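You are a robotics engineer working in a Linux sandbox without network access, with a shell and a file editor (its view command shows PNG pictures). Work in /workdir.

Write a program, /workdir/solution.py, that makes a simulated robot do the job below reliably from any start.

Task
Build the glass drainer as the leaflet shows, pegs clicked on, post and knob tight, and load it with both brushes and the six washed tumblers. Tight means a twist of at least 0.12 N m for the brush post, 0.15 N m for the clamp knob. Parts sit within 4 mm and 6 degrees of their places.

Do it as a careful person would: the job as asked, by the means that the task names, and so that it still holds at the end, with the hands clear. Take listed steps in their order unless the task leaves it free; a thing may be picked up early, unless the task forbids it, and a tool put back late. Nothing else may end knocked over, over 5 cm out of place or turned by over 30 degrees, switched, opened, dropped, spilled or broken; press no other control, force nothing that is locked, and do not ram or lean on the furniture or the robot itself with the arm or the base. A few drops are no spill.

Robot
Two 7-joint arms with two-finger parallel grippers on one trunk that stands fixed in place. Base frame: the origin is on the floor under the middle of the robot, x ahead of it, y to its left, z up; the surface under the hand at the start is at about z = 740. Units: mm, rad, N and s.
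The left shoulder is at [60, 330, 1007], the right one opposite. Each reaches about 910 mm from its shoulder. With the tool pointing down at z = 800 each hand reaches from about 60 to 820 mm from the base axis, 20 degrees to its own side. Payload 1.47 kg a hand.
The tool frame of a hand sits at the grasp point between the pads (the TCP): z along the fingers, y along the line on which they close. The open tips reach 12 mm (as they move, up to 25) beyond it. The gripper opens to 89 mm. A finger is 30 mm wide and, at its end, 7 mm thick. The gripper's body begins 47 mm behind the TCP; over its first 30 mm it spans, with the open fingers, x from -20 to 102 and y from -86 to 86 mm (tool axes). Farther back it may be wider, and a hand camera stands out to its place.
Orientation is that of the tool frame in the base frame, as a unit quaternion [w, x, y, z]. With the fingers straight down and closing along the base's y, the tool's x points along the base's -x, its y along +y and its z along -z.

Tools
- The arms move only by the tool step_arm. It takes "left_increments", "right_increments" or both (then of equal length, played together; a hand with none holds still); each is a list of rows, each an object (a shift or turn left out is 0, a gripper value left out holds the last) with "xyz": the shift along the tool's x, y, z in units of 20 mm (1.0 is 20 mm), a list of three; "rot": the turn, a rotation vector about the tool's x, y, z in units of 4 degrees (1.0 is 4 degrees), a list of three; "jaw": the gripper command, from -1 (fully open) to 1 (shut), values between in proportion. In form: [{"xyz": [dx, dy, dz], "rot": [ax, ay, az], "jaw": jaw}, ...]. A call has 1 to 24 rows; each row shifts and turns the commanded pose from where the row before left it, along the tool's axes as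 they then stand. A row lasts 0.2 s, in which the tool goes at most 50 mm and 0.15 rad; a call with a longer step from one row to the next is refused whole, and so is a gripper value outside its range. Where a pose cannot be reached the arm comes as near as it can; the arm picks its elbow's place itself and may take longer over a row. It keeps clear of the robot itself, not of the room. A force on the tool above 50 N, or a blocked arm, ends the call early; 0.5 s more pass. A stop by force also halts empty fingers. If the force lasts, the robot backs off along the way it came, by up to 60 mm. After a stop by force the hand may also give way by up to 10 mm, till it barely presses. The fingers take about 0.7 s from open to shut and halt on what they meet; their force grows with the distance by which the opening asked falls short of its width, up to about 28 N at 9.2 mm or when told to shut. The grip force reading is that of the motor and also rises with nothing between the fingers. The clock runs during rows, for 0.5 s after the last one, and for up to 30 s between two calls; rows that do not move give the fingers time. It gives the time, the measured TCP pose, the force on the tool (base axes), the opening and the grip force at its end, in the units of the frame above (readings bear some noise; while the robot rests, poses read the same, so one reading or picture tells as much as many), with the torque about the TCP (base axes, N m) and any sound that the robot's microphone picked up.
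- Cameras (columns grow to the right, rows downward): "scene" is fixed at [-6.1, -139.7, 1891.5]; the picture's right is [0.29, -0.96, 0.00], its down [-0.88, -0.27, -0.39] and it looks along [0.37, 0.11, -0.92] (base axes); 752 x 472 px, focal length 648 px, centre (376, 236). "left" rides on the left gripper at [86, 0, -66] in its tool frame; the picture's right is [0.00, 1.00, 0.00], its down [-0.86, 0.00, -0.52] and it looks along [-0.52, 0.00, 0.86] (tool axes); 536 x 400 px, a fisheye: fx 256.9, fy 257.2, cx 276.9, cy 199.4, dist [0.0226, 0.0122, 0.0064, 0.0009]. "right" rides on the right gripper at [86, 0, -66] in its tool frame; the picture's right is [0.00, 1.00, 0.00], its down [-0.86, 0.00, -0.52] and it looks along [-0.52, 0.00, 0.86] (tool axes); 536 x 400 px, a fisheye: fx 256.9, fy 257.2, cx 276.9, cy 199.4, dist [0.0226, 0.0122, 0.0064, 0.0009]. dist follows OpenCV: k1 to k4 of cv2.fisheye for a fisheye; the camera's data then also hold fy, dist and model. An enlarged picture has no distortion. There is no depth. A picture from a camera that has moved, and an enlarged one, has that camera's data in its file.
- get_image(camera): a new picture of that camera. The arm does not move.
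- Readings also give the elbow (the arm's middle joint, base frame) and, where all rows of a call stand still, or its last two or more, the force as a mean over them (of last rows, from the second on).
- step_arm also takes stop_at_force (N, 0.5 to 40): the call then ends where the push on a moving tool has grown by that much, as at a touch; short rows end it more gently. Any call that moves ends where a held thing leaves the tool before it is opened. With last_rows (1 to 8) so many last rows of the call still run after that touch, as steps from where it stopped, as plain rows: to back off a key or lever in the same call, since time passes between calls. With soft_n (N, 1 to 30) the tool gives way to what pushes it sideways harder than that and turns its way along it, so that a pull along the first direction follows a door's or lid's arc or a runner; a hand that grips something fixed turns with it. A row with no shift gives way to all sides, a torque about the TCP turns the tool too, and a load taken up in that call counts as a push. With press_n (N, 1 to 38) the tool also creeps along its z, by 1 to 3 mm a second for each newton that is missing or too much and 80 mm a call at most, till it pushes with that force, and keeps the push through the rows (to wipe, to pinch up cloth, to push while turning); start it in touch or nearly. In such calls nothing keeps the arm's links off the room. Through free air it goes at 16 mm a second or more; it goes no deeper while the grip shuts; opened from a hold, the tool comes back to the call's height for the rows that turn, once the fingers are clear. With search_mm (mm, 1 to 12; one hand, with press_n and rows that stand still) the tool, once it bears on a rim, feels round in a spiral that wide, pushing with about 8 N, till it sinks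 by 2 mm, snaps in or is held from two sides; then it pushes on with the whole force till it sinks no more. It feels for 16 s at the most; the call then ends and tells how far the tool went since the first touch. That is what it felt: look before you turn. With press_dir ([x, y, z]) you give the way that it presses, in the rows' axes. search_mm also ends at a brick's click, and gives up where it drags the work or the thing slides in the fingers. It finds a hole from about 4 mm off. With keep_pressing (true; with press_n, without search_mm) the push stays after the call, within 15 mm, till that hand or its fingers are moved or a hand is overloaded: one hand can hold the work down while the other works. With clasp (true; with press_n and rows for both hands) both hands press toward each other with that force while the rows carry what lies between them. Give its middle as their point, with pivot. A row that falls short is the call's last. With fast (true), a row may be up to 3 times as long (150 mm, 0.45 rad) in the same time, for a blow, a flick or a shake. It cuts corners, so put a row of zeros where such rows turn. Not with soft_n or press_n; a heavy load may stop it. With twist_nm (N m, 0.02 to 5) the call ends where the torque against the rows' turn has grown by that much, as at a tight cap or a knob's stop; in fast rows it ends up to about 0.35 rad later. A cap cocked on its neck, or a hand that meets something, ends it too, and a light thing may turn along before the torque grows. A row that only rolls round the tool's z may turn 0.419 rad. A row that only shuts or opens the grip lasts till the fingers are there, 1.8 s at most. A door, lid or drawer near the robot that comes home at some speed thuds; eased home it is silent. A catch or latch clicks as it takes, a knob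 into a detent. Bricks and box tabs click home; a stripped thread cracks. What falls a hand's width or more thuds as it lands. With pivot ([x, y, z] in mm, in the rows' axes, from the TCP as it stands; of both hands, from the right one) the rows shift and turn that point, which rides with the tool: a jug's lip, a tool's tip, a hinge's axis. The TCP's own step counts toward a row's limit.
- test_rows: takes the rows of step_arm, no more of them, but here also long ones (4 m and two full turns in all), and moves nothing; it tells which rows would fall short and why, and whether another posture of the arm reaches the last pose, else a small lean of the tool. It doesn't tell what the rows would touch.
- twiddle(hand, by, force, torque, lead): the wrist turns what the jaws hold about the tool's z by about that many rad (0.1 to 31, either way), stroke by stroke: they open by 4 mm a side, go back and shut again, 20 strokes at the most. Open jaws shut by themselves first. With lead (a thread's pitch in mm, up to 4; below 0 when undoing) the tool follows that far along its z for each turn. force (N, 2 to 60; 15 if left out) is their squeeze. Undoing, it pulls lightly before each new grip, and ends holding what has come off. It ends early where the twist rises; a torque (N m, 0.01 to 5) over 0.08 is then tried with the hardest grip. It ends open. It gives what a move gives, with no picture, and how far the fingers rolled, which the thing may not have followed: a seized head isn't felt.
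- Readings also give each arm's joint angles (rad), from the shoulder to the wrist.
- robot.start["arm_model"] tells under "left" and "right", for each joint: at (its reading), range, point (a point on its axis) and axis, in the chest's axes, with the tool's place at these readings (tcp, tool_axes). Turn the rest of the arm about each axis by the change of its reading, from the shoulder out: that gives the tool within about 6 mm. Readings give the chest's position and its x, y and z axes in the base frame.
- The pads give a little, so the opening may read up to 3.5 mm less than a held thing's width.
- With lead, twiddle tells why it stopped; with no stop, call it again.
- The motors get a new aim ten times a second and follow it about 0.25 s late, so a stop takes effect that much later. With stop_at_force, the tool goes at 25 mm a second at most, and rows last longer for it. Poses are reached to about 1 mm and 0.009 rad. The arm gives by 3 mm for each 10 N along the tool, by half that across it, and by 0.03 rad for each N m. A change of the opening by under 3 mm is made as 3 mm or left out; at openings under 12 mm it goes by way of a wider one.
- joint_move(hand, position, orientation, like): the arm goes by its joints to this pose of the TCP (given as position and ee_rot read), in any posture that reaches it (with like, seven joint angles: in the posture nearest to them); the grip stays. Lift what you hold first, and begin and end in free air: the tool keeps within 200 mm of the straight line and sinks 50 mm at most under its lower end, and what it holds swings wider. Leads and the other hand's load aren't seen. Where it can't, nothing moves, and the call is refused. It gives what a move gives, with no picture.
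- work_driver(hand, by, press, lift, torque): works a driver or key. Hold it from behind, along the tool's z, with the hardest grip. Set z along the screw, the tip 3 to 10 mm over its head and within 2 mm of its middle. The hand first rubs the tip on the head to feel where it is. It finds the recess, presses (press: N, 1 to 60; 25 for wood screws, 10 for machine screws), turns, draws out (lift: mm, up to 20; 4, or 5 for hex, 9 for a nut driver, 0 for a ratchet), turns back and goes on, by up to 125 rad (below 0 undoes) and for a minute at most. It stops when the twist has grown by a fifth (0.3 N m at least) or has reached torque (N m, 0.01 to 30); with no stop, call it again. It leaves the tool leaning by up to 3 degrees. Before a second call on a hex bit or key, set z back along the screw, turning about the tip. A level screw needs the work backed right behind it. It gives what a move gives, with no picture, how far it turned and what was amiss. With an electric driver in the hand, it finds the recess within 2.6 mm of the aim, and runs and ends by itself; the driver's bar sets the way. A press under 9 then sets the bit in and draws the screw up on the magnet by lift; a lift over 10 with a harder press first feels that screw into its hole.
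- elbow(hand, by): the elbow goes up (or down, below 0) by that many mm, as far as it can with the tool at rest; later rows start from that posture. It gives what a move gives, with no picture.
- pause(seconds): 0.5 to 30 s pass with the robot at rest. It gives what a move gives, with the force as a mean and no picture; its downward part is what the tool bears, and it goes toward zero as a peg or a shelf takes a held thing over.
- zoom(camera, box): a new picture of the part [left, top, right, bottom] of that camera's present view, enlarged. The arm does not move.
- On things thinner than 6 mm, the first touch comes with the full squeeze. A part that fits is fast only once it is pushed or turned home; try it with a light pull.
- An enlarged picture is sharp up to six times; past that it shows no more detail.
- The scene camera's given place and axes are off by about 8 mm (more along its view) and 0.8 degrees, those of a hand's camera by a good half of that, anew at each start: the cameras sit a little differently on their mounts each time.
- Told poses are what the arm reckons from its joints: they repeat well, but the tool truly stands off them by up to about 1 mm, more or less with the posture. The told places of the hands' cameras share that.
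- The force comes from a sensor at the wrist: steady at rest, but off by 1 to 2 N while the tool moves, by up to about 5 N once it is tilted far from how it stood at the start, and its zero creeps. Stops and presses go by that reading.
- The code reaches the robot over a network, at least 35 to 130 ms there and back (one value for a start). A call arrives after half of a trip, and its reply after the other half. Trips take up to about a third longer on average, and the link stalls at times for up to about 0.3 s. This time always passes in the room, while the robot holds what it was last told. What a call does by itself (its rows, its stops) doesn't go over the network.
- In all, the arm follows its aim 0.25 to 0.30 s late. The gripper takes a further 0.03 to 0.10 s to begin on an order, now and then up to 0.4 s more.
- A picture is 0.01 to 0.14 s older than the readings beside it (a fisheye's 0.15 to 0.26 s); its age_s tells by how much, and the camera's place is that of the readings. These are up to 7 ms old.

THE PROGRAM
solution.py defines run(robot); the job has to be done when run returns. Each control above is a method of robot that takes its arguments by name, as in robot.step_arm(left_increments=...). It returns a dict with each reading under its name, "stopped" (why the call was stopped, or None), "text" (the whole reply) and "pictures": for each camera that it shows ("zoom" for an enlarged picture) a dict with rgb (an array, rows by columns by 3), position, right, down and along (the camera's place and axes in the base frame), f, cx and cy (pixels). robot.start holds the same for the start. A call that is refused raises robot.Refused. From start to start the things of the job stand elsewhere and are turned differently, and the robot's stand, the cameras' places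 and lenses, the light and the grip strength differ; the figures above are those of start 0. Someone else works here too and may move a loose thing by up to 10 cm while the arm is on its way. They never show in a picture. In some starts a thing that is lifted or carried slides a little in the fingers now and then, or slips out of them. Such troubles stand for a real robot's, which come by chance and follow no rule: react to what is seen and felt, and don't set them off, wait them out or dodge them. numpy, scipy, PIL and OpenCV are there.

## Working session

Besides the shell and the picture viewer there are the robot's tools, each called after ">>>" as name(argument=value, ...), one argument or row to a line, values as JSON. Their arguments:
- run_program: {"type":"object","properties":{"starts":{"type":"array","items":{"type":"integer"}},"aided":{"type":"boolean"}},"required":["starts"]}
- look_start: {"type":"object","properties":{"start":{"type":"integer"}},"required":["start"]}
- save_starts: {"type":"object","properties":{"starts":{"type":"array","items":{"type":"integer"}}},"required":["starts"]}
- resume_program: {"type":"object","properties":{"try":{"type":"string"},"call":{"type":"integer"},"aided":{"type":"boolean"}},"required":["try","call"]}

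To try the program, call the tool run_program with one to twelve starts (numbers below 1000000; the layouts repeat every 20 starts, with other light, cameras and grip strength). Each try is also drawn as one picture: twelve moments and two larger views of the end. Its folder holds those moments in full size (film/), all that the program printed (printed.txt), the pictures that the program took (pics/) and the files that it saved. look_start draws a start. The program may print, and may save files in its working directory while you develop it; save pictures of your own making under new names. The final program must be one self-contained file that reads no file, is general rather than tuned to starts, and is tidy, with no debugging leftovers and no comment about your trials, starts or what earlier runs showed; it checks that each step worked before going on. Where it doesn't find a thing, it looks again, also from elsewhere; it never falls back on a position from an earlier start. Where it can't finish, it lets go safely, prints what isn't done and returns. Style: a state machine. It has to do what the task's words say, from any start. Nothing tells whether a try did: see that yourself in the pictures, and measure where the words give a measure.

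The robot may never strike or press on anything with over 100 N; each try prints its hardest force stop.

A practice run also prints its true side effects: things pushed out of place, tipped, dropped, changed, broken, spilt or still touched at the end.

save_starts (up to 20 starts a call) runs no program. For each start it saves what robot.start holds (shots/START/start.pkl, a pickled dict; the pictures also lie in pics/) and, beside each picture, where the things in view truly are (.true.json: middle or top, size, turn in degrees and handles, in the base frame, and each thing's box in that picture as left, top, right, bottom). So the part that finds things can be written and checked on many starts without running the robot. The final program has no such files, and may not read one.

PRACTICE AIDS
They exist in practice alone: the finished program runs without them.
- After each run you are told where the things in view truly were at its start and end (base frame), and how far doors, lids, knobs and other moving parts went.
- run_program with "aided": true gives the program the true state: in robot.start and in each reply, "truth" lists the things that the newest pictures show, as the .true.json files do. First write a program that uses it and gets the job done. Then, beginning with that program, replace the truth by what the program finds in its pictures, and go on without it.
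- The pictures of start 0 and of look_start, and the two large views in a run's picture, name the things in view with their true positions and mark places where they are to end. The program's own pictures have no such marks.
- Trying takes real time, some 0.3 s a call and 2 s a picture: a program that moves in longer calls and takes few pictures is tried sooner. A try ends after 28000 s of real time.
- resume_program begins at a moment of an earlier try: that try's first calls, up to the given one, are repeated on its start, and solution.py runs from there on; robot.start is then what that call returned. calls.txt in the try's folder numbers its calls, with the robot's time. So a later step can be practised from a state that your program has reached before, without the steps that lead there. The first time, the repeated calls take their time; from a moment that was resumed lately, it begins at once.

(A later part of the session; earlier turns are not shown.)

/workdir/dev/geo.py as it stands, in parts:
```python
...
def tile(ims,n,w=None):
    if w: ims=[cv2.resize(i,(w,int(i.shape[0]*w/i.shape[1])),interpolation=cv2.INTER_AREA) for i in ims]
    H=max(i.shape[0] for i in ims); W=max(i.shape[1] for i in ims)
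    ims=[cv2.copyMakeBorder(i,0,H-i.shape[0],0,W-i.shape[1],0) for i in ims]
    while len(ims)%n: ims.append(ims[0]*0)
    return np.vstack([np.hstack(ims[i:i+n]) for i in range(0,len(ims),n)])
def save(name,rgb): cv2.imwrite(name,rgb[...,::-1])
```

```bash
cd /workdir && cat dev/rec.py dev/e4.py dev/geo.py dev/meas.py; ls -la runs/007_start0 runs/007_start12 | head -60
```

```text
import pickle, time, os, sys
np.set_printoptions(precision=2, suppress=True, linewidth=170)
CAMR=np.array([[0,1,0],[-0.8554,0,-0.518],[-0.518,0,0.8554]]).T
CAMP=np.array([86.,0,-66])
def fish(q):
    k=[0.0226,0.0122,0.0064,0.0009]
    r=np.hypot(q[0],q[1]); t=np.arctan2(r,q[2]); td=t*(1+k[0]*t**2+k[1]*t**4+k[2]*t**6+k[3]*t**8)
    return np.array([276.9+256.9*q[0]/max(r,1e-9)*td,199.4+257.2*q[1]/max(r,1e-9)*td])
SHOTS={}
def extra(r): return [l for l in r['text'].split('\n') if not l.startswith(('time','left_','right_','chest')) and 'joints allow' not in l]
def shot(name,arm,target=None,rad=50,box=None):
    link=arm.link; link.settle(); h=arm.name
    if target is None and box is None: c=link.call('get_image',camera=h)['pictures'][h]
    else:
        if box is None:
            q=CAMR.T@(arm.pose.inverse()(target)-CAMP); u=fish(q); w=rad/np.linalg.norm(q)*257
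            box=[max(0,u[0]-w),max(0,u[1]-w),min(536,u[0]+w),min(400,u[1]+w)]
        c=link.call('zoom',camera=h,box=[int(b) for b in box])['pictures']['zoom']
    c=dict(c); c['read']={a:b for a,b in link.readings.items() if a not in('pictures','arm_model')}; c['hand']=h
    SHOTS[name]=c; return c
def viewpose(target,dist,side,pitch=0,up=8):
    R=downward(side*DEG,pitch*DEG); d=R@CAMR@np.array([0,-np.sin(up*DEG),np.cos(up*DEG)])
    return Pose(np.array(target)-d*dist-R@CAMP,R)
def rep(arm,r,tag=''):
    print(tag,arm.name,arm.pose.p,'err',arm.pose.p-arm.aim.p,'q',arm.joints,'w',arm.opening,'F',arm.reading('ft_force'),'t',r['time'],r['stopped'],extra(r))
def run(robot):
    try: main(robot)
    finally: pickle.dump(SHOTS,open('shots.pkl','wb'))
def main(robot):
    link=Link(robot); L=Arm(link,'left'); R=Arm(link,'right'); A=(L,R)
    r=play_together(link,{a:line(a.aim,Pose([400,300*a.side,1080],a.aim.R)) for a in A})
    for a in A:
        rep(a,r)
    for a in A:
        a.unwind(Pose([380,290*a.side,1080],downward(0))); rep(a,link.readings,'unwind')
    for a in A: shot('sA_'+a.name,a)
    for a in A: shot('fo_'+a.name,a,box=[130,200,430,400])
    r=play_together(link,{a:line(a.aim,Pose([470,290*a.side,1080],downward(0,31*DEG))) for a in A})
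    for a in A: rep(a,r); shot('sB_'+a.name,a)
    SHOTS['scene']=link.call('get_image',camera='scene')['pictures']['scene']
    T=np.array([520,10,745.])
    for a,b in((L,R),(R,L)):
        r=b.move(Pose([330,430*b.side,1050],downward(0))); rep(b,r,'park')
        for i,(d,side,pitch) in enumerate([(400,0,20),(400,80,0),(400,-80,10),(410,-130,-5)]):
            r=a.move(viewpose(T,d,side*a.side,pitch)); rep(a,r,'view')
            shot(f'tf{i}_'+a.name,a)
            shot(f'tz{i}_'+a.name,a,box=[120,20,434,334])
        shot('fo2_'+a.name,a,box=[130,200,430,400])
        a.grip(30); shot('fh_'+a.name,a,box=[190,200,370,380]); a.grip(89)
        r=a.move(Pose([330,430*a.side,1050],downward(0))); rep(a,r,'park')
import numpy as np, cv2, pickle
np.set_printoptions(precision=2, suppress=True, linewidth=170)
def axes(c): return np.array([c['right'],c['down'],c['along']],float).T
def rays(c,uv):
    uv=np.atleast_2d(np.array(uv,float))
    x=(uv[:,0]-c['cx'])/c['f']; y=(uv[:,1]-c['cy'])/c.get('fy',c['f'])
    if c.get('model')=='fisheye':
        td=np.hypot(x,y); t=td.copy(); k=c['dist']
        for _ in range(8): t=td/(1+k[0]*t**2+k[1]*t**4+k[2]*t**6+k[3]*t**8)
        s=np.sin(t)/np.maximum(td,1e-9); d=np.c_[x*s,y*s,np.cos(t)]
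    else: d=np.c_[x,y,np.ones_like(x)]
    d=d@axes(c).T
    return d/np.linalg.norm(d,axis=1,keepdims=True)
def hit(c,uv,z):
    d=rays(c,uv); p=np.array(c['position'])
    return p+d*((z-p[2])/d[:,2])[:,None]
def proj(c,P):
    q=(np.atleast_2d(P)-c['position'])@axes(c)
    if c.get('model')=='fisheye':
        r=np.hypot(q[:,0],q[:,1]); t=np.arctan2(r,q[:,2]); k=c['dist']
        td=t*(1+k[0]*t**2+k[1]*t**4+k[2]*t**6+k[3]*t**8); s=td/np.maximum(r,1e-9)
        return np.c_[c['cx']+c['f']*q[:,0]*s,c['cy']+c['fy']*q[:,1]*s]
    return np.c_[c['cx']+c['f']*q[:,0]/q[:,2],c['cy']+c['f']*q[:,1]/q[:,2]]
def ortho(c,z,x0=100,x1=850,y0=-700,y1=700,s=1.0):
    X,Y=np.meshgrid(np.arange(x1,x0,-s),np.arange(y1,y0,-s),indexing='ij')
    uv=proj(c,np.c_[X.ravel(),Y.ravel(),np.full(X.size,z)]).astype(np.float32)
    return cv2.remap(c['rgb'],uv[:,0].reshape(X.shape),uv[:,1].reshape(X.shape),cv2.INTER_LINEAR)
def tile(ims,n,w=None):
    if w: ims=[cv2.resize(i,(w,int(i.shape[0]*w/i.shape[1])),interpolation=cv2.INTER_AREA) for i in ims]
    H=max(i.shape[0] for i in ims); W=max(i.shape[1] for i in ims)
    ims=[cv2.copyMakeBorder(i,0,H-i.shape[0],0,W-i.shape[1],0) for i in ims]
    while len(ims)%n: ims.append(ims[0]*0)
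    return np.vstack([np.hstack(ims[i:i+n]) for i in range(0,len(ims),n)])
def save(name,rgb): cv2.imwrite(name,rgb[...,::-1])
from geo import *
from scipy.spatial.transform import Rotation as Rot
from scipy.optimize import least_squares
def rv(v): return Rot.from_rotvec(v).as_matrix()
def corrected(c,d):
    c2=dict(c); A=axes(c); c2['position']=np.array(c['position'])+A@d[:3]; A=A@rv(np.array(d[3:6])*np.pi/180)
    c2['right'],c2['down'],c2['along']=A.T
    return c2
def prep(c,s=1.0):
    if 'L' not in c: c['L']=cv2.GaussianBlur(c['rgb'].astype(np.float32),(0,0),s)
    return c['L']
def search(c,uv,n,w,pol):
    L=prep(c); s=np.arange(-w-1,w+1.01,0.5)
    m=(uv[:,None]+n[:,None]*s[None,:,None]).astype(np.float32)
    p=cv2.remap(L,m[...,0],m[...,1],cv2.INTER_LINEAR,borderMode=cv2.BORDER_REPLICATE)
    g=p[:,2:]-p[:,:-2]; s=s[1:-1]
    mag=np.linalg.norm(g,axis=2); gg=g.sum(2)/1.732
    e=np.where(pol[:,None]==0,mag,np.maximum(0,gg*pol[:,None]))
    k=np.argmax((e*np.exp(-0.5*(s/w)**2))[:,1:-1],1)+1; i=np.arange(len(k))
    a,b,d=e[i,k-1],e[i,k],e[i,k+1]
    off=s[k]+0.5*np.clip(0.5*(a-d)/np.minimum(a-2*b+d,-1e-6),-1,1)
    H,W=L.shape[:2]
    ok=(uv[:,0]>w+2)&(uv[:,0]<W-w-3)&(uv[:,1]>w+2)&(uv[:,1]<H-w-3)&(b>1.5)&(b>=a)&(b>=d)
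    return off,ok,b
def gfit(P,free,views,camf,model,ws=(12,8,5,3,2,2),prior={},show=True):
    """model(P,cam)->(pts,tang,pol,valid); normal = tangent turned so that it is 'outward'"""
    P=dict(P)
    for w in ws:
        obs=[]
        for c in views:
            cc=camf(P,c); pts,tan,pol,val=model(P,cc)
            uv=proj(cc,pts); t=proj(cc,pts+0.01*tan)-uv; t/=np.linalg.norm(t,axis=1,keepdims=True)+1e-12
            n=np.c_[-t[:,1],t[:,0]]
            val=val&(((pts-cc['position'])@cc['along'])>10)
            off,ok,b=search(c,uv,n,w,pol)
            ok&=val
            obs.append((ok,(uv+n*off[:,None])[ok],n[ok],np.minimum(b[ok]/8,1)))
        def res(x):
            Q=dict(P); Q.update(zip(free,x)); out=[]
            for c,(ok,tg,n,wt) in zip(views,obs):
                cc=camf(Q,c); out.append(((proj(cc,model(Q,cc)[0][ok])-tg)*n).sum(1)*wt)
            out.append([(Q[k]-m)/s*0.3 for k,(m,s) in prior.items()])
            return np.concatenate(out)
        x=np.array([P[k] for k in free],float); r0=res(x)
        J=np.array([(res(x+1e-3*e)-r0)/1e-3 for e in np.eye(len(x))]).T; dx=0*x
        for sc in np.geomspace(w,max(0.5,w/8),10):
            r=r0+J@dx; wt=1/(1+(r/sc)**2)
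            if prior: wt[-len(prior):]=1
            Hs=(J.T*wt)@J+1e-3*np.eye(len(x)); dx=-np.linalg.solve(Hs,(J.T*wt)@r0)
        P.update(zip(free,x+dx)); P['_sd']=dict(zip(free,np.sqrt(np.diag(np.linalg.inv(Hs))).round(2)))
        if show: print(w,'n',len(r),'med',np.median(abs(r)).round(3))
    P['_obs']=obs
    return P
def draw(P,c,camf,model,k=1.5):
    cc=camf(P,c); pts,tan,pol,val=model(P,cc); im=cv2.resize(c['rgb'],None,fx=k,fy=k,interpolation=cv2.INTER_CUBIC)
    im=(255*(im/255.)**0.7).astype(np.uint8)
    for u in (proj(cc,pts[val])+0.5)*k-0.5:
        if abs(u).max()<5000: cv2.circle(im,(int(u[0]*8),int(u[1]*8)),8,(255,255,0),-1,cv2.LINE_AA,3)
    return im
def frame(ax):
    ax=np.array(ax,float); a=np.cross(ax,[0,1,0.01]) if abs(ax[1])<0.9 else np.cross(ax,[1,0,0]); a/=np.linalg.norm(a)
    return a,np.cross(ax,a)
def circle(c,ax,r,n=40):
    a,b=frame(ax); t=np.arange(n)*2*np.pi/n
    rad=np.outer(np.cos(t),a)+np.outer(np.sin(t),b)
    return c+r*rad,np.cross(ax,rad)
def solid(base,ax,prof,cam,n=40,m=8,inner=()):
    """silhouette of a solid of revolution"""
    ax=np.array(ax,float); pts=[];tan=[];val=[];keep=[]
    eye=cam['position']-base; eh=eye@ax; er=eye-eh*ax; ed=np.linalg.norm(er); e1=er/ed; e2=np.cross(ax,e1)
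    for i,(r,h) in enumerate(prof):
        p,t=circle(base+h*ax,ax,r,n); pts.append(p); tan.append(t); val.append(np.ones(n,bool)); keep.append(np.full(n,i in inner))
    for (r0,h0),(r1,h1) in zip(prof[:-1],prof[1:]):
        if abs(h1-h0)<1e-6: continue
        cs=(r0+(r1-r0)/(h1-h0)*(eh-h0))/ed; ok=abs(cs)<1; cs=np.clip(cs,-1,1)
        for sg in (1,-1):
            d=cs*e1+sg*np.sqrt(1-cs*cs)*e2; a=base+h0*ax+r0*d; b=base+h1*ax+r1*d
            pts.append(a+np.outer((np.arange(m)+.5)/m,b-a)); tan.append(np.tile((b-a)/np.linalg.norm(b-a),(m,1))); val.append(np.full(m,ok)); keep.append(np.zeros(m,bool))
    pts=np.vstack(pts); tan=np.vstack(tan); val=np.concatenate(val); keep=np.concatenate(keep)
    # visible where the sight line through the point passes nowhere inside the solid
    R=np.array(prof); d=pts-cam['position']; d/=np.linalg.norm(d,axis=1,keepdims=True)
    s=np.arange(-160,160,0.5); q=(pts-base)[:,None]+d[:,None]*s[None,:,None] if cam.get('vis',True) else None
    if q is not None:
        h=q@ax; rr=np.sqrt(np.maximum((q*q).sum(2)-h*h,0))
        ins=(h>R[0,1]+0.1)&(h<R[-1,1]-0.1)&(rr<np.interp(h,R[:,1]+np.arange(len(R))*1e-6,R[:,0])-0.1)
        val&=~ins.any(1)|(keep&~ins[:,s<0].any(1))
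    return pts,tan,val
runs/007_start0:
total 21876
drwxr-xr-x 4 agent agent     4096 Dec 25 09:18 .
drwxr-xr-x 9 agent agent     4096 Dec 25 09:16 ..
-rw-r--r-- 1 agent agent     1034 Jan  1  1970 calls.txt
drwxr-xr-x 2 agent agent     4096 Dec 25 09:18 film
-rw-r--r-- 1 agent agent  1468299 Jan  1  1970 film.png
drwxr-xr-x 2 agent agent     4096 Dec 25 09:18 pics
-rw-r--r-- 1 agent agent     2531 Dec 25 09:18 printed.txt
-rw-r--r-- 1 agent agent 20886385 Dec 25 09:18 shots.pkl
-rw-r--r-- 1 agent agent    12537 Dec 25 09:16 solution.py

runs/007_start12:
total 21920
drwxr-xr-x 4 agent agent     4096 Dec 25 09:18 .
drwxr-xr-x 9 agent agent     4096 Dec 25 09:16 ..
-rw-r--r-- 1 agent agent     1035 Jan  1  1970 calls.txt
drwxr-xr-x 2 agent agent     4096 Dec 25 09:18 film
-rw-r--r-- 1 agent agent  1515159 Jan  1  1970 film.png
drwxr-xr-x 2 agent agent     4096 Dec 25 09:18 pics
-rw-r--r-- 1 agent agent     2538 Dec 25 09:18 printed.txt
-rw-r--r-- 1 agent agent 20886363 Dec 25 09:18 shots.pkl
-rw-r--r-- 1 agent agent    12537 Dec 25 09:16 solution.py
```

```bash
cd /workdir && cat runs/007_start12/printed.txt; df -h /workdir; cd dev && python -c "
from geo import *
for s in (0,12):
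    S=pickle.load(open(f'../runs/007_start{s}/shots.pkl','rb'))
    print(list(S))
    save(f'../tmp/a{s}.png',tile([S[k]['rgb'] for k in ['sA_left','sA_right','sB_left','sB_right','fo_left','fo_right','fh_left','fh_right','scene']],3,536))
    save(f'../tmp/b{s}.png',tile([S[f'tz{i}_{h}']['rgb'] for h in ('left','right') for i in range(4)],4,480))
"; ls ../start0 ../start0/pics ../pics
```

```text
 left [ 400.   300.7 1079.8] err [ 0.   0.7 -0.2] q [ 0.24 -0.47 -0.12  2.16 -0.05  1.45 -3.  ] w 88.9 F [ 0.2 -0.2  0. ] t 2.5 None []
 right [ 399.8 -300.1 1080. ] err [-0.2 -0.1  0. ] q [-1.02 -0.74  0.75  2.13  0.48  1.59  2.73] w 88.9 F [-0.1  0.3 -0.1] t 2.5 None []
unwind left [ 380.   290.1 1079.8] err [ 0.   0.1 -0.2] q [ 0.1  -0.53  0.02  2.21  0.01  1.46  0.12] w 88.9 F [ 0.2 -0.2  0. ] t 6.8 None []
unwind right [ 380.  -290.5 1080.2] err [ 0.  -0.5  0.2] q [ 0.11 -0.53  0.01  2.21  0.01  1.46  0.12] w 88.9 F [ 0.  -0.4  0.2] t 10.5 None []
 left [ 470.   289.6 1080.3] err [ 0.  -0.4  0.3] q [ 0.07 -0.63  0.04  2.48 -0.05  0.75  0.14] w 88.9 F [-0.5  0.  -0.3] t 14.1 None []
 right [ 469.7 -289.9 1080.1] err [-0.3  0.1  0.1] q [ 0.08 -0.63  0.04  2.49 -0.06  0.75  0.15] w 88.9 F [0.6 1.1 0.6] t 14.1 None []
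park right [ 329.8 -429.8 1049.7] err [-0.2  0.2 -0.3] q [-0.02 -0.69 -0.24  2.38 -0.15  1.44 -0.19] w 88.9 F [0.  0.1 0.1] t 17.8 None []
view left [ 484.     9.6 1053.1] err [-0.07 -0.4   0.15] q [ 0.13 -0.04  0.6   1.92 -0.25  1.    0.84] w 88.9 F [-0.2  0.4 -0.2] t 20.4 None []
view left [ 532.2   80.8 1046.4] err [-0.23  0.32 -0.27] q [ 0.09  0.21  0.45  1.58 -0.1   1.37  1.95] w 88.9 F [-0.3 -0.2 -0.1] t 25.2 None []
view left [ 522.3   -7.9 1054.5] err [-0.84 -0.08 -0.01] q [-0.06  0.29  0.76  1.55 -0.09  1.25 -0.71] w 88.9 F [ 0.   0.1 -0.4] t 31.8 None []
view left [ 453.9  -68.6 1048.5] err [-0.34 -0.23  0.4 ] q [ 0.14  0.42  0.9   1.41 -0.41  1.49 -1.22] w 88.9 F [ 0.1 -0.1  0.2] t 35.7 None []
park left [ 329.5  430.4 1049.6] err [-0.5  0.4 -0.4] q [-0.68 -0.69  0.23  2.38  0.15  1.44 -0.52] w 88.5 F [0.1 0.  0. ] t 45.7 None []
park left [ 329.5  430.1 1049.6] err [-0.5  0.1 -0.4] q [-0.68 -0.69  0.23  2.38  0.15  1.44 -0.52] w 88.5 F [0.1 0.1 0. ] t 46.6 None []
view right [ 484.2    9.9 1053. ] err [ 0.13 -0.1   0.05] q [ 0.19  0.02  0.58  1.86 -0.29  1.02  0.89] w 88.9 F [0.1 1.2 0.3] t 50.0 None []
view right [ 533.1  -61.4 1046.6] err [ 0.67 -0.92 -0.07] q [ 0.16  0.24  0.41  1.53 -0.09  1.38  1.98] w 88.9 F [-0.2  0.2  0.2] t 54.8 None []
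view right [ 523.2   27.6 1054.8] err [ 0.06 -0.22  0.29] q [ 0.    0.34  0.75  1.49 -0.12  1.27 -0.66] w 88.9 F [0.4 0.7 0.3] t 61.4 None []
view right [ 454.5   88.  1048.1] err [ 0.26 -0.37  0.  ] q [ 0.23  0.49  0.87  1.32 -0.45  1.53 -1.19] w 88.9 F [ 0.   0.4 -0.4] t 65.4 None []
park right [ 330.1 -431.  1050.1] err [ 0.1 -1.   0.1] q [-0.67 -0.68  0.22  2.38  0.14  1.43 -0.51] w 88.5 F [-0.2  0.5  0.1] t 75.4 None []
Filesystem      Size  Used Avail Use% Mounted on
/dev/vda        252G  1.7G   80G   2% /
['sA_left', 'sA_right', 'fo_left', 'fo_right', 'sB_left', 'sB_right', 'scene', 'tf0_left', 'tz0_left', 'tf1_left', 'tz1_left', 'tf2_left', 'tz2_left', 'tf3_left', 'tz3_left', 'fo2_left', 'fh_left', 'tf0_right', 'tz0_right', 'tf1_right', 'tz1_right', 'tf2_right', 'tz2_right', 'tf3_right', 'tz3_right', 'fo2_right', 'fh_right']
['sA_left', 'sA_right', 'fo_left', 'fo_right', 'sB_left', 'sB_right', 'scene', 'tf0_left', 'tz0_left', 'tf1_left', 'tz1_left', 'tf2_left', 'tz2_left', 'tf3_left', 'tz3_left', 'fo2_left', 'fh_left', 'tf0_right', 'tz0_right', 'tf1_right', 'tz1_right', 'tf2_right', 'tz2_right', 'tf3_right', 'tz3_right', 'fo2_right', 'fh_right']
../pics:

../start0:
pics

../start0/pics:
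000_left.json
000_left.png
000_right.json
000_right.png
000_scene.json
000_scene.png
```

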